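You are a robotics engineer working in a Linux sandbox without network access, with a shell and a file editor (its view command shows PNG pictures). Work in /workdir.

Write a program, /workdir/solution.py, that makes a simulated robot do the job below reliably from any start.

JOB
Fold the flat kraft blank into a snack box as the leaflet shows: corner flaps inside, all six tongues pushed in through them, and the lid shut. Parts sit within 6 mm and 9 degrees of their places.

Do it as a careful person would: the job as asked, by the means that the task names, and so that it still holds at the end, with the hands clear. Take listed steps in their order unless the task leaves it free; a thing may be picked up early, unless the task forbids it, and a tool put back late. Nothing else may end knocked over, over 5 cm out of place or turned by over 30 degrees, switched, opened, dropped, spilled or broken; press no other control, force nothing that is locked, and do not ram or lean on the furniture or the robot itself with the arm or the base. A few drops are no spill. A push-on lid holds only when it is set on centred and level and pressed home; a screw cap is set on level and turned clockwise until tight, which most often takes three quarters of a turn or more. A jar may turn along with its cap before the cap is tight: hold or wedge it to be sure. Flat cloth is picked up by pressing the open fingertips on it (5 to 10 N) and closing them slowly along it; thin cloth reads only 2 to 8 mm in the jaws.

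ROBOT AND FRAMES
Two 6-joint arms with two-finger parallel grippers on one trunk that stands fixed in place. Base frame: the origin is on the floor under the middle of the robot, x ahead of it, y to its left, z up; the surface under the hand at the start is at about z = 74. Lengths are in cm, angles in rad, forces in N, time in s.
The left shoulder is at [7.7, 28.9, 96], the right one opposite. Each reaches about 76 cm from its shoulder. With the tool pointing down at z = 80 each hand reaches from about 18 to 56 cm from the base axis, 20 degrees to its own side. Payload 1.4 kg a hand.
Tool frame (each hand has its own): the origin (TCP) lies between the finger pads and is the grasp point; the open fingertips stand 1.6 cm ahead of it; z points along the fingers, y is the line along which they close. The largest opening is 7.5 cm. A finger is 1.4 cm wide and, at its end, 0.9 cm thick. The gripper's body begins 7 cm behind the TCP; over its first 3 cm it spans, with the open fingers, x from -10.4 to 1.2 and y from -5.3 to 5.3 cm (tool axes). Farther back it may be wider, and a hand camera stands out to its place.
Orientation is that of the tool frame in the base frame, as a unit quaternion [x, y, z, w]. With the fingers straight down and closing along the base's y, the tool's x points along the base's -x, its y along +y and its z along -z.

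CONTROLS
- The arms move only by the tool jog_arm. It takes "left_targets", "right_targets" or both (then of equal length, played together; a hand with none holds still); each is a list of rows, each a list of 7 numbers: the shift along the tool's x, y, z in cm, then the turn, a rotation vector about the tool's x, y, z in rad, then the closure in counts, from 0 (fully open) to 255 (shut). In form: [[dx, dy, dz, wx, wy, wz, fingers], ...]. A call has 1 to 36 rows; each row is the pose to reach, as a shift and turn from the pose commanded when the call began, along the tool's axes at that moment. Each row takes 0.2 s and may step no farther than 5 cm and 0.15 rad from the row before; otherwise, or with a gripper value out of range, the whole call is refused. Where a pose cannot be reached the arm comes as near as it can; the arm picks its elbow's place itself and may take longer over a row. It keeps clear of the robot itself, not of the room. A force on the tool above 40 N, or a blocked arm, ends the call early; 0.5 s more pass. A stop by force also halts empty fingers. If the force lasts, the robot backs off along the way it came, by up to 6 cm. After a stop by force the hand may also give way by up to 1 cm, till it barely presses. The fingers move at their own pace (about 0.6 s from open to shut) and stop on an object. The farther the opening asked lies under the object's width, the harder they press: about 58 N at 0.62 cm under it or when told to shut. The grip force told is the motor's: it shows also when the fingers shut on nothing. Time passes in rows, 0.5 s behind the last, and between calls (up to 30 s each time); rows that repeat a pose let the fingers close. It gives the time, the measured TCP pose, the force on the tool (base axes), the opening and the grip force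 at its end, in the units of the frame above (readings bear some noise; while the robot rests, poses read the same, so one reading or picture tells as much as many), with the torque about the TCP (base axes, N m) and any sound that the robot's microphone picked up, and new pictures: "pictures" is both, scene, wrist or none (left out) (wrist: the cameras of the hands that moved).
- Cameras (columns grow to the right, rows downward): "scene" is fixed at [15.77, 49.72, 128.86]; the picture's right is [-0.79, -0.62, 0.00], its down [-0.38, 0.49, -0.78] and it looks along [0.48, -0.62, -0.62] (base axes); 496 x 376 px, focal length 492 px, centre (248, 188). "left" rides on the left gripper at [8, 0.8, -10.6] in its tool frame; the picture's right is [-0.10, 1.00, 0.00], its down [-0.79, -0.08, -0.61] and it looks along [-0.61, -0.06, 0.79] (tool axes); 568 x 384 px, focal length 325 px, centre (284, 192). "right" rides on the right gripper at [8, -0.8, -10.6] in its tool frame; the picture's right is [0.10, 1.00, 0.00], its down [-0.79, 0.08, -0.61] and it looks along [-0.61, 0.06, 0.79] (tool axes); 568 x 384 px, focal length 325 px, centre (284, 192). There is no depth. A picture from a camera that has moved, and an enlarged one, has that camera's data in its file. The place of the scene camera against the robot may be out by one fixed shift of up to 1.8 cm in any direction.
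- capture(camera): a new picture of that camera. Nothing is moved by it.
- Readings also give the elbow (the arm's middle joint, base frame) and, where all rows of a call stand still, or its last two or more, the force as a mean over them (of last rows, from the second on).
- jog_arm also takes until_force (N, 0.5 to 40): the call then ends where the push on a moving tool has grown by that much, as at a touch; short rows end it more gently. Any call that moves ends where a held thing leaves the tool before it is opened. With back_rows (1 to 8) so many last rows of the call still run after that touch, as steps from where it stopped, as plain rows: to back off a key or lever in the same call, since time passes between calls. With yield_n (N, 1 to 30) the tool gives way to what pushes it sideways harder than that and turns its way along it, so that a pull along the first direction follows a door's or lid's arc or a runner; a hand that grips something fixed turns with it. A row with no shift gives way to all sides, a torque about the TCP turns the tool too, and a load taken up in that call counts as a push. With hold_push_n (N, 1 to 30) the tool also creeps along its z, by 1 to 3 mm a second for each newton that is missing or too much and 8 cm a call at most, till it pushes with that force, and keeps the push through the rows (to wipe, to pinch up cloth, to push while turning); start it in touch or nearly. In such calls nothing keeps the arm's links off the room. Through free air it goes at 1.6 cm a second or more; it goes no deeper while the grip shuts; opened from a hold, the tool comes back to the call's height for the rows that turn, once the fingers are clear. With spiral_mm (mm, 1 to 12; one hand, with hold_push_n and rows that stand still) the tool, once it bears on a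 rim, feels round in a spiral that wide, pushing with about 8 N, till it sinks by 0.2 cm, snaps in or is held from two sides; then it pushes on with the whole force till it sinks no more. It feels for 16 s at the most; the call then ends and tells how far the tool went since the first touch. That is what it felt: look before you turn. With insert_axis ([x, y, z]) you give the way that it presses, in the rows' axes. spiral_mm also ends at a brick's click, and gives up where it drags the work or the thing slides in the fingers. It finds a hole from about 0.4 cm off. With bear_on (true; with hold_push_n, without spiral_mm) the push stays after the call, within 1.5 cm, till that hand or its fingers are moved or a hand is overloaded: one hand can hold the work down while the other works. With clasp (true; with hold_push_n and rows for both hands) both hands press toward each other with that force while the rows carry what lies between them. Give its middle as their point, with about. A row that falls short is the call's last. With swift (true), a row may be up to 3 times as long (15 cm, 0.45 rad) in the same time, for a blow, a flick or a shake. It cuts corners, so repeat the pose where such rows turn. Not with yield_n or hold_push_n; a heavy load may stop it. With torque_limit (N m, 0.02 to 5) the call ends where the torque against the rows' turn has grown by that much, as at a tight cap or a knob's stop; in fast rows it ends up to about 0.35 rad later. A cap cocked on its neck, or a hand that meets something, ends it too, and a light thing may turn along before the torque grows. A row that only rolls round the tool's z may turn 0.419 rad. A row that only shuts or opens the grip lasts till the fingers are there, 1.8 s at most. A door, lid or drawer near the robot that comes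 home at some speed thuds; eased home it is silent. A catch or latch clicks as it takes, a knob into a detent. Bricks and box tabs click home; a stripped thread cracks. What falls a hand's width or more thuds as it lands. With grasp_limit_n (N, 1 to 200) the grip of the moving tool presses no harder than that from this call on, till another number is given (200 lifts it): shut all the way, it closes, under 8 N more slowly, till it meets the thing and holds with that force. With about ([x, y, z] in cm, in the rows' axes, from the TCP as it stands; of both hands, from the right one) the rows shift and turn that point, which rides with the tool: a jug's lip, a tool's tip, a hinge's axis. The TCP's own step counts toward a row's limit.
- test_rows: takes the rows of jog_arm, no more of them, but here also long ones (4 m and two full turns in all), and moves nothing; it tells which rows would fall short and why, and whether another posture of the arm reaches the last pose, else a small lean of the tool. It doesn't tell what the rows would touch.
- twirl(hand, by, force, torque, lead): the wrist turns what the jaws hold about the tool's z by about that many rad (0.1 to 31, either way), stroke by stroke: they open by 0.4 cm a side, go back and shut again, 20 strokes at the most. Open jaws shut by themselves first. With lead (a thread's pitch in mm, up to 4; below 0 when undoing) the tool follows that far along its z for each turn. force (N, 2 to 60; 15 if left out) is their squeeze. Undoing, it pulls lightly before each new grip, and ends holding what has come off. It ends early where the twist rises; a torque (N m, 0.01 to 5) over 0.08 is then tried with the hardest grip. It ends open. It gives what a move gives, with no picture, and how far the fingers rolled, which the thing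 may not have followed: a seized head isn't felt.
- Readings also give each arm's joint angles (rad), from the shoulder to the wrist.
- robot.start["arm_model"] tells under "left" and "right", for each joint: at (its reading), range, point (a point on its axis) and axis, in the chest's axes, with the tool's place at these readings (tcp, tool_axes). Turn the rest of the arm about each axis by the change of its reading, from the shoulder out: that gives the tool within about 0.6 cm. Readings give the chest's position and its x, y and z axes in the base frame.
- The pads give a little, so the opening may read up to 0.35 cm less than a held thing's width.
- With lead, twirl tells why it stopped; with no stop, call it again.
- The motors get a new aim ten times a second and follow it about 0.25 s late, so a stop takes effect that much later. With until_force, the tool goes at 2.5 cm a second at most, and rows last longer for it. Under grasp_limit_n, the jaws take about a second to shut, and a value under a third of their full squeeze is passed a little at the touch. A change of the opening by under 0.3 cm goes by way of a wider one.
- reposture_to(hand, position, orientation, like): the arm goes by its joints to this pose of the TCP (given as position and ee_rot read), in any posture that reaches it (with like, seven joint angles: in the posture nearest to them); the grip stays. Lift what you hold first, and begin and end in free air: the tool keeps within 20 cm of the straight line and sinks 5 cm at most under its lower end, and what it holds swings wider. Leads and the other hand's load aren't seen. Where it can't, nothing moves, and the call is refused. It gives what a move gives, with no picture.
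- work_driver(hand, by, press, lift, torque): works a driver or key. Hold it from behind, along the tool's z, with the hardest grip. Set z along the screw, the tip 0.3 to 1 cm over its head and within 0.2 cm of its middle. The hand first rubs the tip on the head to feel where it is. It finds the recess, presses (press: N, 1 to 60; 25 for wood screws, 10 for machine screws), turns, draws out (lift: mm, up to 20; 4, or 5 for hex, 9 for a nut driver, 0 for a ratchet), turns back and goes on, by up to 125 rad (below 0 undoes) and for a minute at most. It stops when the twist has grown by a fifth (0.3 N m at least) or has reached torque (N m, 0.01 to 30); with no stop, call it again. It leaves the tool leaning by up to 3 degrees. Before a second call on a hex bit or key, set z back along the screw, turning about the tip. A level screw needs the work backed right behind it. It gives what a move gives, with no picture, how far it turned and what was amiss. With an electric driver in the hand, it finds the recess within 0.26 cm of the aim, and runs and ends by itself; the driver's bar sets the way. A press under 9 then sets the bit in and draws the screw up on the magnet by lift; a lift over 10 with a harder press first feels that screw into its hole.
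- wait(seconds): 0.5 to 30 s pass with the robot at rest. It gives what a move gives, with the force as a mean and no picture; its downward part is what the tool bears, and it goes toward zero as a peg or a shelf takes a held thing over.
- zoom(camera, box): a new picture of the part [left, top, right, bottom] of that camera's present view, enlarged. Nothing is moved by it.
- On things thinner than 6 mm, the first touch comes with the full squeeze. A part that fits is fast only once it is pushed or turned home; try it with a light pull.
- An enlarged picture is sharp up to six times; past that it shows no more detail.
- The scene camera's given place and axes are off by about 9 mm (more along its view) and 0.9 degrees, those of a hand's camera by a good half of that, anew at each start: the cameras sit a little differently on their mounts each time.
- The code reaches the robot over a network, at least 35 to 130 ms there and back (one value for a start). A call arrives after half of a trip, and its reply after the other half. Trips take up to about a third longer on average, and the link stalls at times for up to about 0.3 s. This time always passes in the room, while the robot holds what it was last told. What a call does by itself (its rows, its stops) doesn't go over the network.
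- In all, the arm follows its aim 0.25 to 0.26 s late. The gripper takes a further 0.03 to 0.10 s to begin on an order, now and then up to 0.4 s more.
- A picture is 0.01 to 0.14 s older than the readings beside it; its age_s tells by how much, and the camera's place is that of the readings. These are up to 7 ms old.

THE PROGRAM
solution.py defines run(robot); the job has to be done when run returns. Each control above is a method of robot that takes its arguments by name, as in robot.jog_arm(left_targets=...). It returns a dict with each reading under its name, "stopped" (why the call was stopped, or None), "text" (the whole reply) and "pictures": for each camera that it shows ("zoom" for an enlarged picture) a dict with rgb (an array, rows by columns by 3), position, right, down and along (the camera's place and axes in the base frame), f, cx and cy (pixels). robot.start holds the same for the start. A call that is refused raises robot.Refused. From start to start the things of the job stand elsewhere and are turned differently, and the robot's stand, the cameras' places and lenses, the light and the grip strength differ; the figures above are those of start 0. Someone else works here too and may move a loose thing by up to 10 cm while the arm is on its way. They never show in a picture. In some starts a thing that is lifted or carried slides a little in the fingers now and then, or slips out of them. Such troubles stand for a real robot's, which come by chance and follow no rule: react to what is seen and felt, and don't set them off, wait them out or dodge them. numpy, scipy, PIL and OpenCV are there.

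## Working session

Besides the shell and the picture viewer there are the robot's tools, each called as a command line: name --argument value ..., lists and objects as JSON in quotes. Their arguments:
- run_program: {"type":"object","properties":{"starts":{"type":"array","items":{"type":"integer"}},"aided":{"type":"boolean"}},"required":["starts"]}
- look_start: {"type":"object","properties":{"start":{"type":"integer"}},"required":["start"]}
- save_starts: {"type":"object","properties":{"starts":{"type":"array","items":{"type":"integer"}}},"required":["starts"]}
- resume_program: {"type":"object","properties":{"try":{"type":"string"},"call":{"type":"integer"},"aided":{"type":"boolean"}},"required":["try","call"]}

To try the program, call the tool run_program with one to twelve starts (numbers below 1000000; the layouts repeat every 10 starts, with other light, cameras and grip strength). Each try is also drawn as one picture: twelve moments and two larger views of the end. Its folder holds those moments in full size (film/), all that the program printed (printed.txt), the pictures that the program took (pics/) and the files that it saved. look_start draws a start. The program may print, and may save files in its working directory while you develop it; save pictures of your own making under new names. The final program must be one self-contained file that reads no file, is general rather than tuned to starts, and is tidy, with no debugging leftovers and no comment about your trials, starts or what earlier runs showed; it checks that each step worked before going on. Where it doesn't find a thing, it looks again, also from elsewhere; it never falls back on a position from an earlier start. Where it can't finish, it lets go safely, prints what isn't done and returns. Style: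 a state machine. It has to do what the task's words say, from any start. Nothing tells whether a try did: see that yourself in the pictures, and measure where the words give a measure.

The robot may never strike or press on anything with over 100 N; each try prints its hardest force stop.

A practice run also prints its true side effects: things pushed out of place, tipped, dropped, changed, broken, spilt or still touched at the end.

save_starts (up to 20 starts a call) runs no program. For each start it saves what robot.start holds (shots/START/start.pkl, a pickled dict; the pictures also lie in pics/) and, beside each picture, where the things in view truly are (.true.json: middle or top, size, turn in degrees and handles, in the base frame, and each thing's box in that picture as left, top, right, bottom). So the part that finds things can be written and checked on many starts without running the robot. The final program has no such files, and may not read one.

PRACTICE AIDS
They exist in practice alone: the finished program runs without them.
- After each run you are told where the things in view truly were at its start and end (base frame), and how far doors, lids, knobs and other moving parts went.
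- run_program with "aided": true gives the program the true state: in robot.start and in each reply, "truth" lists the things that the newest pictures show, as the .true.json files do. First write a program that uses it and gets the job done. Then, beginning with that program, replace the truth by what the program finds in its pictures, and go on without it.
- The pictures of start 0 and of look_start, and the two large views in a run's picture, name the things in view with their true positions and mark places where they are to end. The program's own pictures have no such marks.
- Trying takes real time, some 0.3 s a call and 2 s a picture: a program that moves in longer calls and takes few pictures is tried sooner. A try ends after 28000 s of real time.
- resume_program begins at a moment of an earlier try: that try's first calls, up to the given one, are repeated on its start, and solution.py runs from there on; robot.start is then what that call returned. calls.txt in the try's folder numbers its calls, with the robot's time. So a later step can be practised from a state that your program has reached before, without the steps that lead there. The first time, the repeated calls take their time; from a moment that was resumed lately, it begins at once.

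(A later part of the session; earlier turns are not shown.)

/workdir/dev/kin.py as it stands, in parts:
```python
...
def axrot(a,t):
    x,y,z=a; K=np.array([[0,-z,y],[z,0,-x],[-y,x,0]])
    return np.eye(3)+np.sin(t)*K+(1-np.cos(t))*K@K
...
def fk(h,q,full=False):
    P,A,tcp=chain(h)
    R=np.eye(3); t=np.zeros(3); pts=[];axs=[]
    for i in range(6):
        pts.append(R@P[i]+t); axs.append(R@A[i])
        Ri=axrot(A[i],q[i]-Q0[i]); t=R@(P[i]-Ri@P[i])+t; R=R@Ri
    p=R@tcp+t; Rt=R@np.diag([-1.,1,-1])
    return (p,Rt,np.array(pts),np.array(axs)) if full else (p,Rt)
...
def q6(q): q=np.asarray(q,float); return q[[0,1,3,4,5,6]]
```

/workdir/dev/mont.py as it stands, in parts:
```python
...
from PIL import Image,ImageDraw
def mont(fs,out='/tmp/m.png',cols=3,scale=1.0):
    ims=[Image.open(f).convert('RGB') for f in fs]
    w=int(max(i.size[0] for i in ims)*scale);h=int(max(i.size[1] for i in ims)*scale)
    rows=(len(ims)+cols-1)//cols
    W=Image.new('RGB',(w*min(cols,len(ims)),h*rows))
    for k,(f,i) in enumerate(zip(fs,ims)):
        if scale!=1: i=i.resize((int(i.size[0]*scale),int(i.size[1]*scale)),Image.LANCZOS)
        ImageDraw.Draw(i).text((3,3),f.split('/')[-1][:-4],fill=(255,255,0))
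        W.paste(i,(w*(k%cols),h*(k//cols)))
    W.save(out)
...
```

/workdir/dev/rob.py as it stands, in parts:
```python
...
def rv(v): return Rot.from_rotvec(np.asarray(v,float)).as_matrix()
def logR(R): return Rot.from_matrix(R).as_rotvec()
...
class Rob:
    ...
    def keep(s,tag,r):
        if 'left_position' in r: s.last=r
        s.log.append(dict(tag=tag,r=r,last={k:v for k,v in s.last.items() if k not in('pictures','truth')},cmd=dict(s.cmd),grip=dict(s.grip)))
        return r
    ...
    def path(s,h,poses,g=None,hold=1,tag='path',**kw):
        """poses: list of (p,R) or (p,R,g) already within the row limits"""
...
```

run_program --starts '[2,7]' --aided true

```text
start 2: the program ran to its end; ended at 391 s after 179 calls; force stops 0; side effects: none; picture: runs/007_start2/film.png
truly, at the start (base frame, cm): kraft snack box middle [55.7, -0.2, 74.0], turned 23.0 degrees; kraft snack box left lid tongue middle [38.7, 16.1, 74.4], turned to -0.0 degrees (shut 36.0, open 0.0); kraft snack box left lid corner flap middle [37.5, 19.5, 74.3], turned to -0.0 degrees (shut 90.0, open 0.0); kraft snack box left lid skirt middle [40.5, 12.8, 74.3], turned to 12.0 degrees (shut 90.0, open 0.0); kraft snack box lid lip middle [45.8, 23.0, 74.4], turned to 12.0 degrees (shut 90.0, open 0.0); kraft snack box lid middle [48.7, 16.3, 74.0], turned to -0.0 degrees (shut 90.0, open 0.0); kraft snack box left front tongue middle [46.6, -8.3, 75.0], turned to -0.0 degrees (shut 65.0, open 0.0); kraft snack box left back corner flap middle [44.6, 4.3, 74.0], turned to 0.0 degrees (shut 90.0, open 0.0); kraft snack box left front corner flap middle [50.2, -11.9, 74.7], turned to -0.0 degrees (shut 90.0, open 0.0); kraft snack box left wall middle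 [46.7, -4.1, 74.7], turned to 11.9 degrees (shut 90.0, open 0.0); kraft snack box left back tongue middle [43.6, -1.1, 75.0], turned to -0.0 degrees (shut 65.0, open 0.0); kraft snack box back wall middle [52.2, 8.0, 74.0], turned to -0.0 degrees (shut 90.0, open 0.0); large gold collar middle [53.5, -25.0, 75.7], turned -90.0 degrees; kraft snack box right lid tongue middle [55.7, 23.4, 74.4], turned to -0.0 degrees (shut 36.0, open 0.0); kraft snack box right lid corner flap middle [54.2, 26.6, 74.3], turned to -0.0 degrees (shut 90.0, open 0.0); kraft snack box right lid skirt middle [56.9, 19.8, 74.3], turned to 12.0 degrees (shut 90.0, open 0.0)
truly, at the end (base frame, cm): kraft snack box middle [55.7, -0.2, 74.0], turned 23.0 degrees; kraft snack box left lid corner flap middle [37.5, 19.5, 74.3], turned to -0.0 degrees (shut 90.0, open 0.0); tower base middle [54.5, -44.5, 75.7], turned -90.0 degrees; kraft snack box lid lip middle [45.8, 23.0, 74.4], turned to 12.0 degrees (shut 90.0, open 0.0); kraft snack box left lid tongue middle [38.7, 16.1, 74.4], turned to -0.0 degrees (shut 36.0, open 0.0); large gold collar middle [53.5, -25.0, 75.7], turned -90.0 degrees; kraft snack box right lid corner flap middle [54.2, 26.6, 74.3], turned to -0.0 degrees (shut 90.0, open 0.0); kraft snack box left lid skirt middle [40.5, 12.8, 74.3], turned to 12.0 degrees (shut 90.0, open 0.0); kraft snack box lid middle [48.7, 16.3, 74.0], turned to -0.0 degrees (shut 90.0, open 0.0); kraft snack box right lid tongue middle [55.7, 23.4, 74.4], turned to -0.0 degrees (shut 36.0, open 0.0); kraft tape roll middle [64.5, 39.5, 75.8], turned -90.0 degrees; kraft snack box right lid skirt middle [56.9, 19.8, 74.3], turned to 12.0 degrees (shut 90.0, open 0.0)
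truly, parts that move: kraft snack box left lid tongue turns from 36 (shut) to 0 (open) degrees: -0 at the start, -0 to -0 on the way, -0 at the end; kraft snack box left lid corner flap turns from 90 (shut) to 0 (open) degrees: -0 at the start, -0 to -0 on the way, -0 at the end; kraft snack box left lid skirt turns from 90 (shut) to 0 (open) degrees: 12 at the start, 12 to 12 on the way, 12 at the end; kraft snack box lid lip turns from 90 (shut) to 0 (open) degrees: 12 at the start, 12 to 12 on the way, 12 at the end; kraft snack box lid turns from 90 (shut) to 0 (open) degrees: -0 at the start, -0 to -0 on the way, -0 at the end; kraft snack box left front tongue turns from 65 (shut) to 0 (open) degrees: -0 at the start, -0 to -0 on the way, -0 at the end; kraft snack box left back corner flap turns from 90 (shut) to 0 (open) degrees: 0 at the start, 0 to 0 on the way, 0 at the end; kraft snack box left front corner flap turns from 90 (shut) to 0 (open) degrees: -0 at the start, -0 to -0 on the way, -0 at the end

start 7: the program ran to its end; ended at 310 s after 179 calls; force stops 0; side effects: none; picture: runs/007_start7/film.png
truly, at the start (base frame, cm): kraft snack box middle [44.6, -4.2, 74.0], turned -1.0 degrees; kraft snack box left back tongue middle [33.1, 0.0, 75.0], turned to -0.0 degrees (shut 65.0, open 0.0); kraft snack box left lid skirt middle [36.1, 13.9, 74.3], turned to 12.0 degrees (shut 90.0, open 0.0); kraft snack box left back corner flap middle [36.3, 4.5, 74.0], turned to 0.0 degrees (shut 90.0, open 0.0); kraft snack box left lid tongue middle [35.9, 17.7, 74.4], turned to -0.0 degrees (shut 36.0, open 0.0); kraft snack box left front corner flap middle [34.7, -12.6, 74.7], turned to -0.0 degrees (shut 90.0, open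 0.0); kraft snack box left front tongue middle [32.9, -7.8, 75.0], turned to -0.0 degrees (shut 65.0, open 0.0); kraft snack box left lid corner flap middle [36.1, 21.2, 74.3], turned to -0.0 degrees (shut 90.0, open 0.0); kraft snack box left wall middle [34.7, -4.0, 74.7], turned to 11.9 degrees (shut 90.0, open 0.0); kraft snack box front wall middle [44.3, -13.0, 74.7], turned to 11.8 degrees (shut 90.0, open 0.0); kraft snack box lid middle [45.0, 13.7, 74.0], turned to -0.0 degrees (shut 90.0, open 0.0); kraft snack box back wall middle [44.8, 4.7, 74.0], turned to -0.0 degrees (shut 90.0, open 0.0); large gold collar middle [43.5, -30.0, 75.7], turned -90.0 degrees; kraft snack box lid lip middle [45.2, 21.0, 74.4], turned to 12.0 degrees (shut 90.0, open 0.0); kraft snack box right front corner flap middle [54.0, -13.1, 74.7], turned to -0.0 degrees (shut 90.0, open 0.0); kraft snack box right back corner flap middle [53.2, 4.0, 74.0], turned to 0.0 degrees (shut 90.0, open 0.0)
truly, at the end (base frame, cm): kraft snack box middle [44.6, -4.2, 74.0], turned -1.0 degrees; tower base middle [44.5, -49.5, 75.7], turned -90.0 degrees; large gold collar middle [43.5, -30.0, 75.7], turned -90.0 degrees; kraft snack box left lid corner flap middle [36.1, 21.2, 74.3], turned to -0.0 degrees (shut 90.0, open 0.0); kraft snack box left lid tongue middle [35.9, 17.7, 74.4], turned to -0.0 degrees (shut 36.0, open 0.0); kraft tape roll middle [54.5, 34.5, 75.8], turned -90.0 degrees; kraft snack box lid lip middle [45.2, 21.0, 74.4], turned to 12.0 degrees (shut 90.0, open 0.0); tape dispenser middle [57.4, 51.0, 78.5], turned -90.0 degrees; kraft snack box left lid skirt middle [36.1, 13.9, 74.3], turned to 12.0 degrees (shut 90.0, open 0.0); kraft snack box left front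 corner flap middle [34.7, -12.6, 74.7], turned to -0.0 degrees (shut 90.0, open 0.0); kraft snack box front wall middle [44.3, -13.0, 74.7], turned to 11.8 degrees (shut 90.0, open 0.0); kraft snack box lid middle [45.0, 13.7, 74.0], turned to -0.0 degrees (shut 90.0, open 0.0); small gold collar middle [61.0, -32.5, 75.5], turned -90.0 degrees; kraft snack box right lid corner flap middle [54.3, 20.8, 74.3], turned to -0.0 degrees (shut 90.0, open 0.0); wide hub middle [66.5, 37.0, 79.9], turned -90.0 degrees; kraft snack box right lid tongue middle [54.4, 17.2, 74.4], turned to -0.0 degrees (shut 36.0, open 0.0)
truly, parts that move: kraft snack box left back tongue turns from 65 (shut) to 0 (open) degrees: -0 at the start, -0 to -0 on the way, -0 at the end; kraft snack box left lid skirt turns from 90 (shut) to 0 (open) degrees: 12 at the start, 12 to 12 on the way, 12 at the end; kraft snack box left back corner flap turns from 90 (shut) to 0 (open) degrees: 0 at the start, 0 to 0 on the way, 0 at the end; kraft snack box left lid tongue turns from 36 (shut) to 0 (open) degrees: -0 at the start, -0 to -0 on the way, -0 at the end; kraft snack box left front corner flap turns from 90 (shut) to 0 (open) degrees: -0 at the start, -0 to -0 on the way, -0 at the end; kraft snack box left front tongue turns from 65 (shut) to 0 (open) degrees: -0 at the start, -0 to -0 on the way, -0 at the end; kraft snack box left lid corner flap turns from 90 (shut) to 0 (open) degrees: -0 at the start, -0 to -0 on the way, -0 at the end; kraft snack box left wall turns from 90 (shut) to 0 (open) degrees: 11.9 at the start, 11.9 to 11.9 on the way, 11.9 at the end
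```

```bash
cd /workdir && python3 - <<'EOF'
import pickle,numpy as np,cv2,sys
sys.path.insert(0,'dev')
from rob import rv
L=pickle.load(open('runs/007_start2/log.pkl','rb'))
C=np.array([55.7,-.2,74.05]);Rb=rv([0,0,np.radians(23)])
S=40
xs=np.arange(-15,15,1/S); ys=np.arange(-14,29,1/S)
X,Y=np.meshgrid(xs,ys,indexing='ij')
P=C+np.stack([X,Y,0*X],-1)@Rb.T
out=np.zeros(X.shape+(3,),np.uint8)
for e in L:
    if e['tag'] in('cap','blank'):
        for p in e['r']['pictures'].values():
            d=P-p['position']; z=d@p['along']
            u=p['cx']+p['f']*(d@p['right'])/z-.5; v=p['cy']+p['f']*(d@p['down'])/z-.5
            im=cv2.remap(p['rgb'],u.astype('f4'),v.astype('f4'),cv2.INTER_LINEAR)
            m=(u>0)&(u<495)&(v>0)&(v<375); out[m]=im[m]
for i in range(-15,15):
    cv2.line(out,(0,(i+15)*S),(12,(i+15)*S),(255,0,0)); cv2.putText(out,str(i),(14,(i+15)*S+4),0,.4,(255,0,0))
for i in range(-14,29):
    cv2.line(out,((i+14)*S,0),((i+14)*S,12),(255,0,0)); cv2.putText(out,str(i),((i+14)*S-6,24),0,.4,(255,0,0))
cv2.imwrite('/tmp/m.png',out[...,::-1])
EOF
```

```text
(no output)
```

View /tmp/m.png

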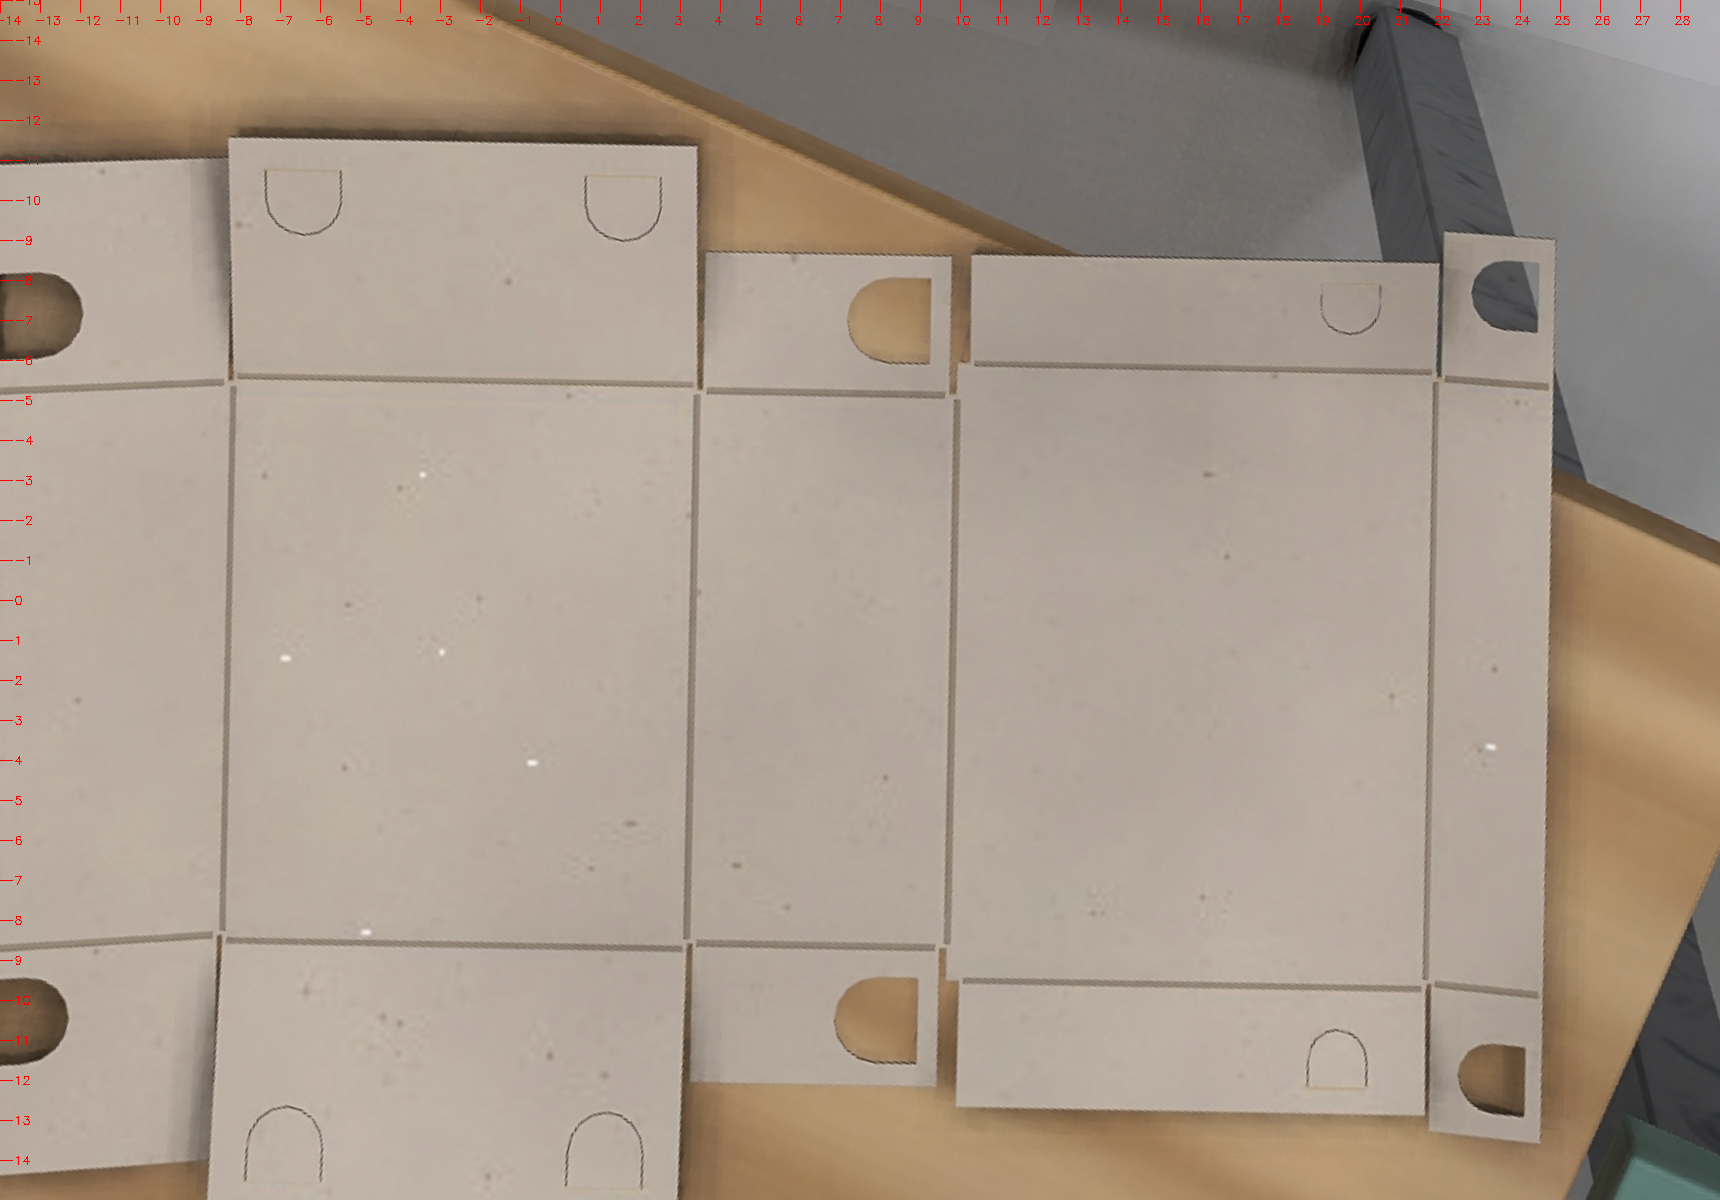

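```bash
cd /workdir && python3 - <<'EOF'
import pickle,numpy as np,cv2,sys
sys.path.insert(0,'dev')
from rob import rv
from scipy.optimize import least_squares
L=pickle.load(open('runs/007_start2/log.pkl','rb'))
C=np.array([55.7,-.2,74.05]);Rb=rv([0,0,np.radians(23)])
cam=L[0]['r']['pictures']['scene']
Rc=np.array([cam['right'],cam['down'],cam['along']]); pc=cam['position']
S=40
obs=[(233,376),(697,385),(686,948),(218,940),(1435,372),(1425,988),(957,395),(947,947)]
mod=[(-6.9,-5.7),(-6.9,5.7),(6.9,5.7),(6.9,-5.7),(-7.5,23.9),(7.5,23.9),(-6.74,12.1),(6.74,12.1)]
D=np.array([Rc@(C+Rb@[v/S-15,u/S-14,0]-pc) for u,v in obs]); D=D[:,:2]/D[:,2:]
def res(x):
    d=(np.array([C+Rb@[a,b,0] for a,b in mod])-pc-x[:3])@(rv(x[3:])@Rc).T
    return np.r_[((d[:,:2]/d[:,2:]-D)*125*40).ravel(),x[:3]/1.,x[3:]/.02]
x=least_squares(res,np.zeros(6)).x; print(x,res(x))
R2=rv(x[3:])@Rc; p2=pc+x[:3]
def rect(o,u,v,ur,vr,S=80):
    us=np.arange(ur[0],ur[1],1/S); vs=np.arange(vr[0],vr[1],1/S)
    V,U=np.meshgrid(vs,us,indexing='ij')
    P=C+(np.array(o)+U[...,None]*np.array(u)+V[...,None]*np.array(v))@Rb.T
    out=np.zeros(U.shape+(3,),np.uint8)
    for e in L:
        if e['tag'] in('cap','blank'):
            for p in e['r']['pictures'].values():
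                d=(P-p2)@R2.T
                uu=p['cx']+p['f']*d[...,0]/d[...,2]-.5; vv=p['cy']+p['f']*d[...,1]/d[...,2]-.5
                im=cv2.remap(p['rgb'],uu.astype('f4'),vv.astype('f4'),cv2.INTER_LINEAR)
                m=(uu>0)&(uu<495)&(vv>0)&(vv<375); out[m]=im[m]
    for i in np.arange(np.ceil(ur[0]),ur[1]):
        k=int(round((i-ur[0])*S)); cv2.line(out,(k,0),(k,9),(255,0,0)); cv2.putText(out,str(int(i)),(k-5,22),0,.4,(255,0,0))
    for i in np.arange(np.ceil(vr[0]),vr[1]):
        k=int(round((i-vr[0])*S)); cv2.line(out,(0,k),(9,k),(255,0,0)); cv2.putText(out,str(int(i)),(11,k+4),0,.4,(255,0,0))
    return out
c,s=np.cos(np.radians(12)),np.sin(np.radians(12))
A=rect([-6.9,0,0],[0,1,0],[-c,0,s],(-6.5,6.5),(-.5,7),100)
B=rect([0,-5.7,0],[-1,0,0],[0,-c,s],(6,13),(-.5,7),100)
Cc=rect([0,5.7,0],[-1,0,0],[0,1,0],(6,11),(-.5,7.5),100)
Dd=rect([-7.5,12.1,0],[0,1,0],[-c,0,s],(0,13),(-.5,3.5),100)
E=rect([0,23.9,0],[-1,0,0],[0,c,s],(7,12),(-.5,3.5),100)
W=np.zeros((1550,2000,3),np.uint8)
for im,(x0,y0) in [(A,(0,0)),(B,(1300,0)),(Cc,(0,750)),(Dd,(500,750)),(E,(500,1150))]:
    W[y0:y0+im.shape[0],x0:x0+im.shape[1]]=im[:1550-y0,:2000-x0]
cv2.imwrite('/tmp/m.png',W[...,::-1])
EOF
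```

```text
[ 0.59  1.01 -1.19  0.02  0.01  0.02] [ 0.1   0.28  0.52  0.8   1.01 -1.11 -2.01 -0.26 -1.64 -0.52  0.33  1.44  0.21 -0.36  1.49 -0.28  0.59  1.01 -1.19  0.94  0.45  0.89]
```

View /tmp/m.png

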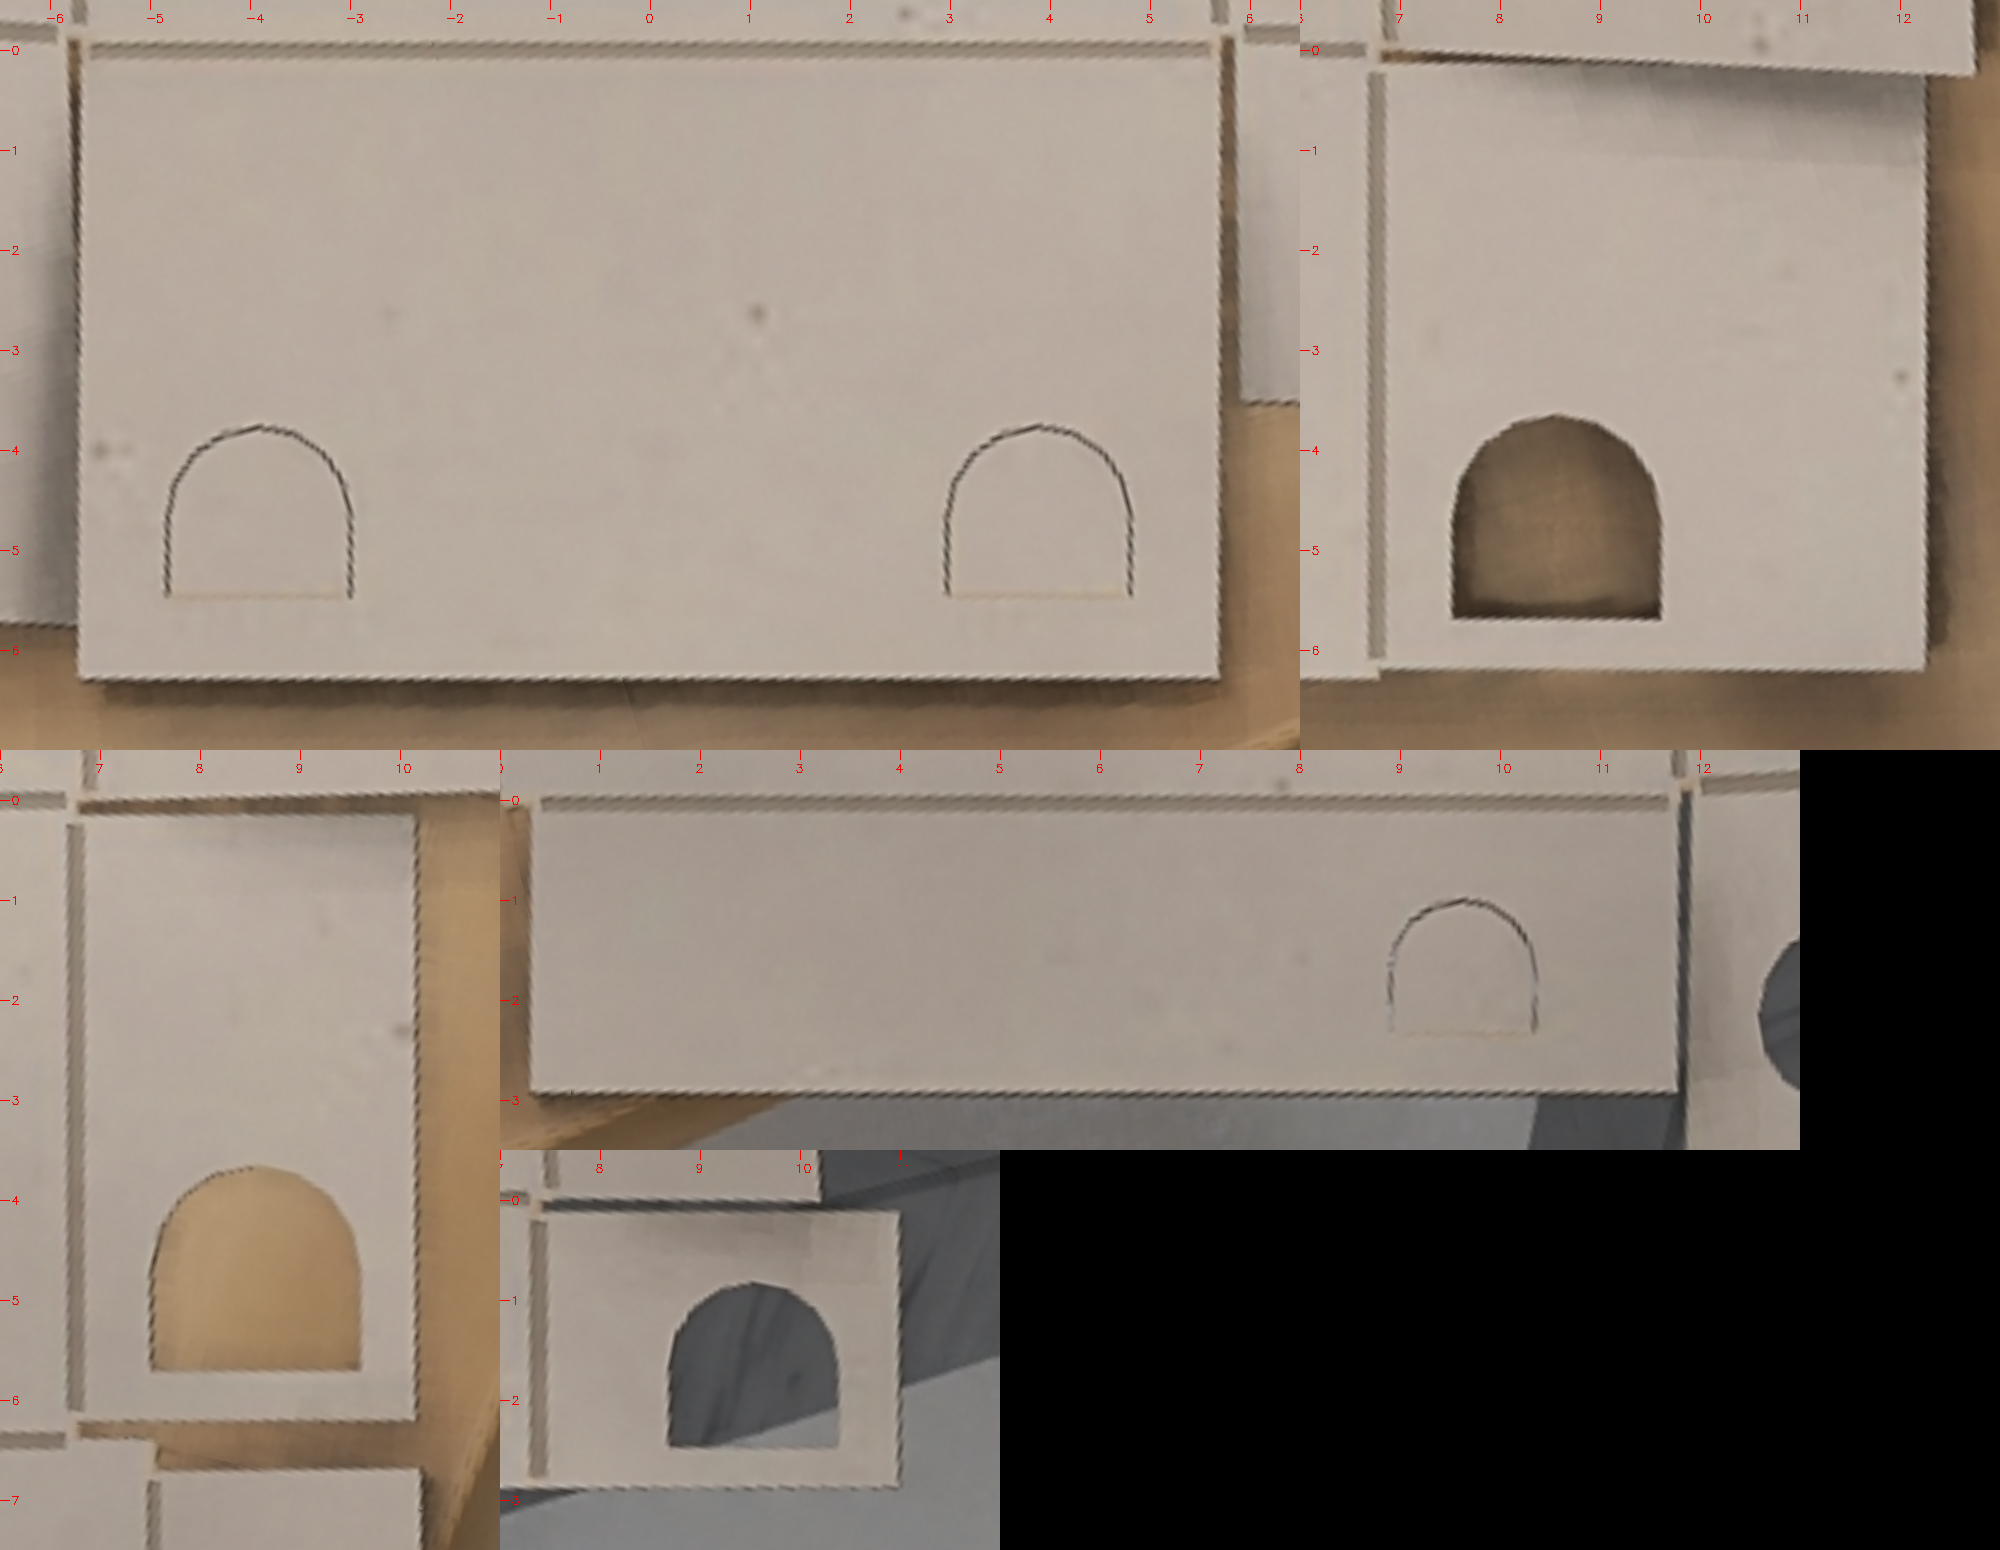

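```bash
cd /workdir && cat > dev/model.py <<'EOF'
import numpy as np
from kin import axrot
# Flat plan: x to the right wall, y to the lid. name: parent, hinge point, outward direction, rectangle
def _panels():
    P={'base':(None,(0,0),(0,0),(-6.9,6.9,-5.7,5.7)),
       'front':('base',(0,-5.7),(0,-1),(-6.77,6.77,-12.0,-5.7)),
       'back':('base',(0,5.7),(0,1),(-6.77,6.77,5.7,12.1)),
       'lid':('back',(0,12.1),(0,1),(-7.53,7.53,12.1,23.9)),
       'lip':('lid',(0,23.9),(0,1),(-7.38,7.38,23.9,26.8))}
    for s,n in ((-1,'L'),(1,'R')):
        span=lambda a,b:tuple(sorted((s*a,s*b)))
        P['wall'+n]=('base',(s*6.9,0),(s,0),span(6.9,13.2)+(-5.7,5.7))
        P['fflap'+n]=('front',(s*6.77,-8.85),(s,0),span(6.77,12.27)+(-11.9,-5.85))
        P['bflap'+n]=('back',(s*6.77,8.85),(s,0),span(6.77,10.17)+(5.85,11.9))
        P['skirt'+n]=('lid',(s*7.53,18.1),(s,0),span(7.53,10.43)+(12.4,23.88))
        P['lflap'+n]=('lip',(s*7.38,25.4),(s,0),span(7.38,11.0)+(24.02,26.77))
        P['ftongue'+n]=('wall'+n,(s*12.37,-3.9),(-s,0),None)
        P['btongue'+n]=('wall'+n,(s*12.37,3.9),(-s,0),None)
        P['ltongue'+n]=('skirt'+n,(s*9.86,21.72),(-s,0),None)
    return P
PANELS=_panels(); NAMES=list(PANELS); IDX={n:i for i,n in enumerate(NAMES)}
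def dshape(p,d,w,l):
    """flat side's middle p, direction d to the round end, width, length"""
    p=np.array(p,float); d=np.array(d,float); u=np.array([d[1],-d[0]]); r=w/2
    arc=[p+d*(l-r+r*np.sin(a))+u*r*np.cos(a) for a in np.linspace(0,np.pi,9)]
    return np.array([p+u*r]+arc+[p-u*r])
HOLES={}; TONGUES={}
for s,n in ((-1,'L'),(1,'R')):
    HOLES['fflap'+n]=dshape((s*8.57,-11.39),(0,1),2.1,2.04)
    HOLES['bflap'+n]=dshape((s*8.57,11.39),(0,-1),2.1,2.04)
    HOLES['lflap'+n]=dshape((s*9.54,26.37),(0,-1),1.7,1.65)
    for k,w,l in (('f',1.84,1.71),('b',1.84,1.71),('l',1.46,1.35)):
        t=k+'tongue'+n; TONGUES[t]=dshape(PANELS[t][1],PANELS[t][2],w,l)
FLAT={n:0. for n in NAMES}
for n in ('front','wallL','wallR','skirtL','skirtR','lip'): FLAT[n]=np.radians(12)
def fold(ang,R0=np.eye(3),t0=np.zeros(3)):
    """per panel: rotation, shift, hinge point, hinge axis"""
    out={}
    for n,(par,h,d,_) in PANELS.items():
        if par is None: out[n]=(R0,np.asarray(t0,float),np.asarray(t0,float),np.zeros(3)); continue
        R,t=out[par][:2]; h=np.array([*h,0.]); a=np.array([d[1],-d[0],0.])
        Q=axrot(a,ang[n]); out[n]=(R@Q,t+R@(h-Q@h),t+R@h,R@a)
    return out
def chain(n):
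    return [] if PANELS[n][0] is None else [n]+chain(PANELS[n][0])
CHAIN=np.array([[m in chain(n) for m in NAMES] for n in NAMES],float)
STEP,CREASE,CUT=0,1,2
def _samples():
    S=[]
    def add(n,a,b,kind,ds=.35,trim=.12):
        a=np.array(a,float); b=np.array(b,float); L=np.linalg.norm(b-a); t=(b-a)/L
        k=max(1,int(round((L-2*trim)/ds)))
        for s in trim+(np.arange(k)+.5)/k*(L-2*trim): S.append((IDX[n],*(a+t*s),*t,kind))
    for n,(par,h,d,rect) in PANELS.items():
        if rect is None:
            D=TONGUES[n]
            for a,b in zip(D,D[1:]): add(par,a,b,CUT,trim=0); add(n,a,b,CUT,trim=0)
            continue
        x0,x1,y0,y1=rect; C=[(x0,y0),(x1,y0),(x1,y1),(x0,y1)]
        for a,b in zip(C,C[1:]+C[:1]):
            m=(np.array(a)+b)/2; ax=int(a[1]==b[1])
            if par and d[ax] and abs(m[ax]-h[ax])<.01: add(n,a,b,CREASE)
            elif not any(p==n and r and dd[ax] and abs(m[ax]-hh[ax])<.01 for p,hh,dd,r in PANELS.values()): add(n,a,b,STEP)
        if n in HOLES:
            D=HOLES[n]
            for a,b in zip(D,np.roll(D,-1,0)): add(n,b,a,STEP,trim=0)
    S=np.array(S)
    return S[:,0].astype(int),np.c_[S[:,1:3],0*S[:,0]],np.c_[S[:,3:5],0*S[:,0]],S[:,5].astype(int)
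S_PANEL,S_POINT,S_TANGENT,S_KIND=_samples()
def place(F):
    R=np.array([F[n][0] for n in NAMES])[S_PANEL]; t=np.array([F[n][1] for n in NAMES])[S_PANEL]
    return np.einsum('nij,nj->ni',R,S_POINT)+t,np.einsum('nij,nj->ni',R,S_TANGENT)
def hidden(F,eye,P,margin=.12):
    hid=np.zeros(len(P),bool)
    for n,(_,_,_,rect) in PANELS.items():
        if rect is None: continue
        R,t=F[n][:2]; e=R.T@(eye-t); Q=(P-t)@R
        with np.errstate(divide='ignore',invalid='ignore'):
            s=e[2]/(e[2]-Q[:,2])
        X=e+(Q-e)*s[:,None]
        hid|=(s>0)&(s<1)&(np.abs(Q[:,2])>.06)&(X[:,0]>rect[0]-margin)&(X[:,0]<rect[1]+margin)&(X[:,1]>rect[2]-margin)&(X[:,1]<rect[3]+margin)
    return hid
EOF
cat > dev/fit0.py <<'EOF'
import numpy as np, cv2
from model import *
from rob import rv,logR
class View:
    def __init__(s,p):
        s.rgb=p['rgb']; s.f,s.cx,s.cy=p['f'],p['cx'],p['cy']
        U,_,V=np.linalg.svd(np.c_[p['right'],p['down'],p['along']]); s.R0=U@V; s.p0=np.array(p['position'],float)
        s.R,s.p=s.R0.copy(),s.p0.copy()
        s.log=np.log(s.rgb.astype('f4')+12)
        s.H,s.W=s.rgb.shape[:2]
    def proj(s,P):
        d=(P-s.p)@s.R; z=np.maximum(d[...,2],1.)
        return np.stack([s.cx-.5+s.f*d[...,0]/z,s.cy-.5+s.f*d[...,1]/z],-1),d
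def sample(im,uv):
    return cv2.remap(im,uv[...,0].astype('f4'),uv[...,1].astype('f4'),cv2.INTER_LINEAR,borderMode=cv2.BORDER_REPLICATE)
def draw(v,F,scale=1.5,used=None):
    im=cv2.resize(v.rgb,None,fx=scale,fy=scale,interpolation=cv2.INTER_CUBIC)
    P,T=place(F); uv,d=v.proj(P); ok=~hidden(F,v.p,P)&(d[:,2]>2)
    for i in np.where(ok)[0]:
        u=(uv[i]+.5)*scale-.5
        if abs(u).max()<5000: cv2.circle(im,(int(u[0]*16),int(u[1]*16)),14,[(255,0,0),(0,0,255),(0,160,0)][S_KIND[i]],-1,cv2.LINE_AA,4)
    return im
def coarse(v,F,reach=60):
    """best image shift, roll and scale"""
    g=cv2.GaussianBlur(v.log,(0,0),1.2)
    gx=cv2.Sobel(g,cv2.CV_32F,1,0)/8; gy=cv2.Sobel(g,cv2.CV_32F,0,1)/8
    xx,yy,xy=(gx*gx).sum(2),(gy*gy).sum(2),(gx*gy).sum(2)
    m=xx+yy; k=1/(m+.0002)
    dark=cv2.dilate((v.rgb.max(2)<80).astype('u1'),np.ones((5,5)))>0
    A=np.stack([(xx-yy)*k,2*xy*k],-1); A[dark]=0
    A=cv2.GaussianBlur(A,(0,0),1.5); A=A-cv2.GaussianBlur(A,(0,0),8)
    A=cv2.resize(A,None,fx=.5,fy=.5,interpolation=cv2.INTER_AREA)
    r=reach//2; A=np.pad(A,((r,r),(r,r),(0,0)))
    P,T=place(F); ok=~hidden(F,v.p,P); P,T=P[ok],T[ok]
    uv,d=v.proj(P); t=v.proj(P+.05*T)[0]-uv; a0=np.arctan2(t[:,1],t[:,0])+np.pi/2
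    c=np.array([v.cx,v.cy]); best=(-1e9,)
    for roll in np.radians(np.arange(-7.5,7.6,1.5)):
        for sc in (.94,.97,1,1.03,1.06):
            Q=np.array([[np.cos(roll),-np.sin(roll)],[np.sin(roll),np.cos(roll)]])*sc
            w=np.round(((uv-c)@Q.T+c)/2).astype(int); ok=(w[:,0]>=0)&(w[:,0]<v.W//2)&(w[:,1]>=0)&(w[:,1]<v.H//2)&(d[:,2]>2)
            K=np.zeros((v.H//2,v.W//2,2),'f4'); a=2*(a0[ok]+roll)
            np.add.at(K,(w[ok,1],w[ok,0]),np.c_[np.cos(a),np.sin(a)])
            S=cv2.matchTemplate(A,K,cv2.TM_CCORR); j,i=np.unravel_index(S.argmax(),S.shape)
            if S[j,i]>best[0]: best=(S[j,i],roll,sc,2*(i-r),2*(j-r))
    _,roll,sc,du,dv=best
    v.R=v.R@rv([dv/v.f,-du/v.f,-roll]); v.p=v.p+v.R[:,2]*np.median(d[:,2])*(1-1/sc)
    return best
def measure(v,F,reach):
    P,T=place(F); uv,d=v.proj(P)
    ok=~hidden(F,v.p,P)&(d[:,2]>2)&(uv[:,0]>3)&(uv[:,0]<v.W-4)&(uv[:,1]>3)&(uv[:,1]<v.H-4)
    idx=np.where(ok)[0]; P,T,uv,d=P[ok],T[ok],uv[ok],d[ok]
    t=v.proj(P+.05*T)[0]-uv; t/=np.linalg.norm(t,axis=1)[:,None]+1e-9; n=np.c_[-t[:,1],t[:,0]]
    s=np.arange(-reach-4,reach+4.01,.5)
    prof=sum(sample(v.log,uv[:,None]+s[None,:,None]*n[:,None]+k*t[:,None]) for k in (-1.5,0,1.5))/3
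    dark=prof.max(2)<np.log(80+12)
    from scipy.ndimage import gaussian_filter1d as gf,maximum_filter1d as mf
    step=np.linalg.norm(gf(prof,1.6,axis=1,order=1),axis=2)*2
    ridge=gf(prof.mean(2),2.4,axis=1,order=2)*4*3
    resp=np.where((S_KIND[idx]==STEP)[:,None],step,ridge)
    resp[mf(dark,9,axis=1)]=0
    pk=np.zeros(resp.shape,bool); pk[:,1:-1]=(resp[:,1:-1]>resp[:,:-2])&(resp[:,1:-1]>=resp[:,2:])&(resp[:,:-2]!=0)&(resp[:,2:]!=0)
    sc=np.where(pk&(np.abs(s)<=reach),resp/(resp+.03)*np.exp(-.5*(s/reach*1.3)**2),0); sc[resp<.008]=0
    j=np.clip(sc.argmax(1),1,len(s)-2); r=np.arange(len(j))
    a,b,c=resp[r,j-1],resp[r,j],resp[r,j+1]
    off=s[j]+.5*np.clip(.5*(a-c)/np.minimum(a-2*b+c,-1e-9),-.5,.5)
    good=sc[r,j]>0
    return idx[good],P[good],d[good],n[good],off[good],(b/(b+.03))[good],int((~dark[:,len(s)//2]).sum())
def fit_cam(v,F,reaches=(14,10,7,5,3,3,2,2)):
    for reach in reaches:
        idx,P,d,n,off,w,nv=measure(v,F,reach)
        g=np.c_[n*v.f/d[:,2:],-(n*d[:,:2]).sum(1)*v.f/d[:,2]**2]
        J=np.c_[-g,np.cross(g,d)]; x=np.zeros(6)
        for _ in range(5):
            r=off-J@x; ww=w/(1+(r/(.25*reach))**2)
            H=J.T@(J*ww[:,None])+np.diag([1,1,1,400,400,400])*.05*reach**2; x=np.linalg.solve(H,J.T@(ww*off))
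        v.p=v.p+v.R@x[:3]; v.R=v.R@rv(x[3:])
    r=off-J@x
    return (np.abs(r)<1).sum(),nv,np.sqrt(np.median(r**2)),H
EOF
cat > dev/an_cal.py <<'EOF'
import sys,pickle,time; sys.path.insert(0,'/workdir/dev')
from fit0 import *
import kin
run=sys.argv[1]
L=pickle.load(open(run+'/log.pkl','rb'))
T={t['name']:t for t in L[0]['r']['truth']}['kraft snack box']
C=np.array(T['centre'])+[0,0,.05]; Rb=rv([0,0,np.radians(T['yaw'])])
F=fold(FLAT,Rb,C); ims=[]; out=[]
for e in L:
    if e['tag']!='cal': continue
    (h,p),=e['r']['pictures'].items(); v=View(p); t=time.time()
    b=coarse(v,F); t1=time.time(); k,nv,rms,H=fit_cam(v,F)
    q=kin.q6(e['last'][h+'_joint angles']); pt,Rt=kin.fk(h,q)
    E=v.R@v.R0.T; tip=pt+Rt@[0,0,1.6]; dt=E@(tip-v.p0)+v.p-tip
    print(h,q,k,nv,'%.2f'%rms,'tip',dt,'rot',np.degrees(logR(E)),'tool',np.degrees(Rt.T@logR(E)))
    ims.append(draw(v,F,1.0)); out.append(dict(h=h,q=q,R=v.R,p=v.p,R0=v.R0,p0=v.p0,k=k,nv=nv,H=H,last=e['last'],cmd=e['cmd'][h]))
pickle.dump(out,open(run+'/cal.pkl','wb'))
ims=ims[::4][:9]
cv2.imwrite('/tmp/m.png',np.vstack([np.hstack(ims[i:i+3]) for i in (0,3,6)])[...,::-1])
EOF
time python3 dev/an_cal.py runs/007_start2
```

```text
left [ 0.46  0.75  1.81 -0.07  1.37  1.45] 416 429 0.10 tip [ 0.18  0.25 -0.17] rot [-0.58  1.32  2.75] tool [-0.43 -0.73 -2.99]
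left [ 0.45  0.8   1.54  0.13  1.6  -1.47] 439 466 0.12 tip [-0.31  0.78 -0.48] rot [-0.39  0.55  3.21] tool [ 0.26  1.58 -2.87]
left [0.28 0.66 1.44 0.69 1.21 1.87] 643 661 0.11 tip [ 0.36  0.09 -0.21] rot [0.07 1.21 2.96] tool [ 0.14 -0.76 -3.1 ]
left [ 0.57  0.95  1.03  1.26  1.8  -1.57] 518 554 0.15 tip [-0.    0.84  0.03] rot [ 1.45 -1.81  3.09] tool [ 0.05  1.87 -3.38]
left [0.68 0.94 0.93 1.26 1.78 0.1 ] 683 706 0.10 tip [-0.19  0.29 -0.36] rot [ 1.12 -0.7   3.38] tool [-1.44  0.72 -3.26]
left [0.26 0.72 1.48 0.96 1.26 1.86] 494 507 0.13 tip [ 0.38  0.13 -0.27] rot [0.94 0.57 3.01] tool [ 0.37 -0.63 -3.12]
left [0.34 0.99 1.19 0.72 0.96 0.18] 495 547 0.13 tip [-0.22  0.26 -0.2 ] rot [1.47 2.08 2.57] tool [-1.38  0.43 -3.32]
left [0.47 0.72 1.58 0.45 1.56 1.58] 542 560 0.12 tip [ 0.3   0.27 -0.18] rot [-0.32  0.4   3.18] tool [-0.18 -0.79 -3.12]
left [ 0.51  0.77  1.44  0.73  2.12 -1.7 ] 616 680 0.15 tip [-0.27  0.8   0.1 ] rot [ 0.14 -2.1   2.88] tool [ 0.06  1.73 -3.12]
left [ 0.4   0.82  1.17  1.12  1.21 -0.05] 579 609 0.10 tip [-0.32  0.18 -0.18] rot [1.92 1.05 2.74] tool [-1.39  0.72 -3.13]
left [0.54 0.9  1.27 0.95 1.55 1.  ] 641 702 0.16 tip [ 0.15  0.21 -0.29] rot [ 1.01 -0.09  3.4 ] tool [-0.84 -0.63 -3.39]
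left [ 0.98  0.78  1.61  0.55  2.47 -1.29] 735 784 0.11 tip [0.   1.03 0.  ] rot [-0.59 -2.47  2.37] tool [-0.22  2.18 -2.7 ]
left [0.56 0.74 1.28 0.75 1.5  1.51] 707 736 0.11 tip [ 0.18  0.04 -0.31] rot [0.19 0.55 2.98] tool [-0.42 -0.93 -2.86]
left [ 0.62  1.14  0.72  1.1   1.61 -0.14] 540 567 0.11 tip [-0.32  0.35 -0.42] rot [1.2  0.15 3.32] tool [-1.34  1.13 -3.07]
left [ 0.6   1.04  0.9   0.86  1.85 -1.75] 559 583 0.12 tip [-0.07  0.89 -0.17] rot [ 0.22 -1.01  3.29] tool [ 0.44  1.76 -2.94]
left [ 0.41  0.48  2.16 -0.14  1.47  1.45] 586 619 0.13 tip [ 0.08  0.1  -0.03] rot [-0.84  0.95  2.62] tool [-0.34 -0.59 -2.83]
left [0.51 1.11 0.79 1.25 1.51 1.44] 629 670 0.09 tip [ 0.4   0.18 -0.41] rot [ 1.1  -0.17  3.37] tool [-0.31 -0.96 -3.4 ]
left [ 0.7   0.92  1.31  0.89  2.54 -1.57] 588 632 0.15 tip [-0.13  0.8   0.26] rot [-0.17 -3.12  1.9 ] tool [ 0.12  1.92 -3.1 ]
left [ 0.83  0.94  0.95  1.23  2.02 -0.42] 591 609 0.10 tip [-0.21  0.64 -0.38] rot [ 0.7  -1.62  3.24] tool [-1.22  1.49 -3.14]
left [0.45 0.66 1.45 0.97 1.63 0.85] 794 846 0.14 tip [-0.02  0.02 -0.21] rot [ 0.68 -0.15  3.18] tool [-0.84 -0.42 -3.12]
left [ 0.54  1.09  0.87  1.27  1.84 -1.46] 457 492 0.19 tip [-0.1   0.78  0.04] rot [ 1.43 -1.84  3.07] tool [-0.19  1.9  -3.35]
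left [ 0.5   0.83  1.28  0.88  1.52 -1.75] 491 530 0.14 tip [-0.16  0.83 -0.2 ] rot [ 1.42 -0.46  3.26] tool [ 0.47  1.91 -3.  ]
right [ 0.81  0.89  1.15  0.69  1.84 -1.38] 533 546 0.11 tip [-0.77 -0.26  0.11] rot [ 3.83 -0.02 -3.27] tool [ 1.39 -1.39  4.64]
right [0.35 1.14 0.89 0.85 0.92 0.83] 537 677 0.10 tip [-0.71 -0.56  0.97] rot [ 2.45  1.36 -2.56] tool [-2.54  0.37  2.8 ]
right [ 0.5   0.64  1.4   0.64  1.39 -1.8 ] 651 702 0.08 tip [-0.5  -0.44  0.73] rot [ 3.16  0.11 -3.2 ] tool [ 2.32 -0.54  3.81]
right [0.15 0.74 1.55 0.54 0.77 1.06] 616 742 0.08 tip [-0.73 -0.64  1.25] rot [ 2.91  0.98 -2.13] tool [-2.6   1.11  2.44]
right [0.75 0.79 1.45 0.6  1.67 1.64] 548 583 0.10 tip [-0.84  0.28  0.6 ] rot [ 3.91  0.15 -3.42] tool [-1.99  2.    4.36]
right [ 0.68  1.07  0.84  1.2   1.76 -1.32] 516 565 0.10 tip [-0.63 -0.13  0.02] rot [ 2.79 -1.19 -4.45] tool [ 1.4  -1.7   4.91]
right [0.76 0.75 1.29 0.69 1.57 1.23] 705 724 0.12 tip [-0.93  0.08  0.58] rot [ 3.66  0.93 -3.09] tool [-2.33  1.11  4.14]
right [ 0.62  0.69  1.37  0.89  1.62 -1.03] 610 664 0.09 tip [-0.66 -0.09  0.28] rot [ 2.91 -0.42 -4.02] tool [ 0.89 -2.04  4.45]
right [ 0.87  0.82  1.75 -0.18  1.82  1.88] 470 508 0.13 tip [-1.08 -0.24  0.73] rot [ 4.66  1.06 -1.33] tool [-1.24  2.39  4.17]
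right [0.55 0.94 0.85 1.25 1.38 1.15] 725 739 0.08 tip [-0.59  0.18  0.65] rot [ 2.76  0.08 -4.1 ] tool [-2.79  0.88  3.98]
right [ 0.66  1.26  0.7   0.77  1.83 -1.88] 420 441 0.11 tip [-0.54 -0.61  0.28] rot [ 3.93 -0.76 -3.38] tool [ 2.09 -0.44  4.78]
right [ 0.93  1.2   0.79  0.84  2.05 -1.49] 492 501 0.14 tip [-0.76 -0.42 -0.18] rot [ 4.14 -0.39 -3.29] tool [ 1.28 -1.18  5.01]
right [ 1.11  1.17  0.83  1.1   2.55 -0.85] 662 706 0.08 tip [-1.12 -0.57 -0.84] rot [ 5.05 -1.02 -3.03] tool [-0.66 -1.07  5.85]
right [0.76 1.23 0.53 1.26 1.49 1.09] 665 714 0.11 tip [-1.   -0.06  0.29] rot [ 2.65  0.54 -4.11] tool [-2.42  0.8   4.21]
right [0.58 1.33 0.42 1.22 1.77 0.52] 484 494 0.11 tip [-1.14 -0.13  0.15] rot [ 3.75 -0.68 -4.03] tool [-2.57 -0.45  4.89]
right [0.51 0.95 1.07 0.96 0.91 0.62] 589 697 0.11 tip [-0.57 -0.45  0.73] rot [ 1.75  1.69 -2.84] tool [-2.37 -0.08  2.89]
right [ 0.88  0.83  1.35  0.54  1.81 -0.41] 568 601 0.13 tip [-0.92 -0.32 -0.03] rot [ 3.71  0.82 -3.28] tool [-0.78 -1.7   4.66]
right [0.37 1.14 0.86 1.18 1.09 0.41] 707 817 0.11 tip [-0.33 -0.29  0.6 ] rot [ 1.78  0.47 -3.93] tool [-2.62 -0.99  3.32]
right [ 0.55  0.93  1.29  0.38  1.52 -1.61] 434 493 0.10 tip [-0.54 -0.64  0.63] rot [ 3.51  0.09 -3.03] tool [ 2.02 -0.94  4.07]
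right [0.42 0.89 1.19 0.91 1.29 0.86] 600 652 0.08 tip [-0.54 -0.02  0.79] rot [ 2.77  0.14 -3.75] tool [-2.89  0.16  3.66]
right [0.61 0.72 1.55 0.52 1.67 1.33] 608 616 0.09 tip [-0.8   0.23  0.7 ] rot [ 4.19 -0.25 -3.2 ] tool [-2.58  1.44  4.38]
right [0.52 0.72 1.46 0.47 1.46 1.85] 616 659 0.09 tip [-0.76 -0.05  1.08] rot [ 4.06  0.02 -2.66] tool [-1.81  2.46  3.78]
real	0m40.449s
user	0m39.618s
sys	0m0.752s
```

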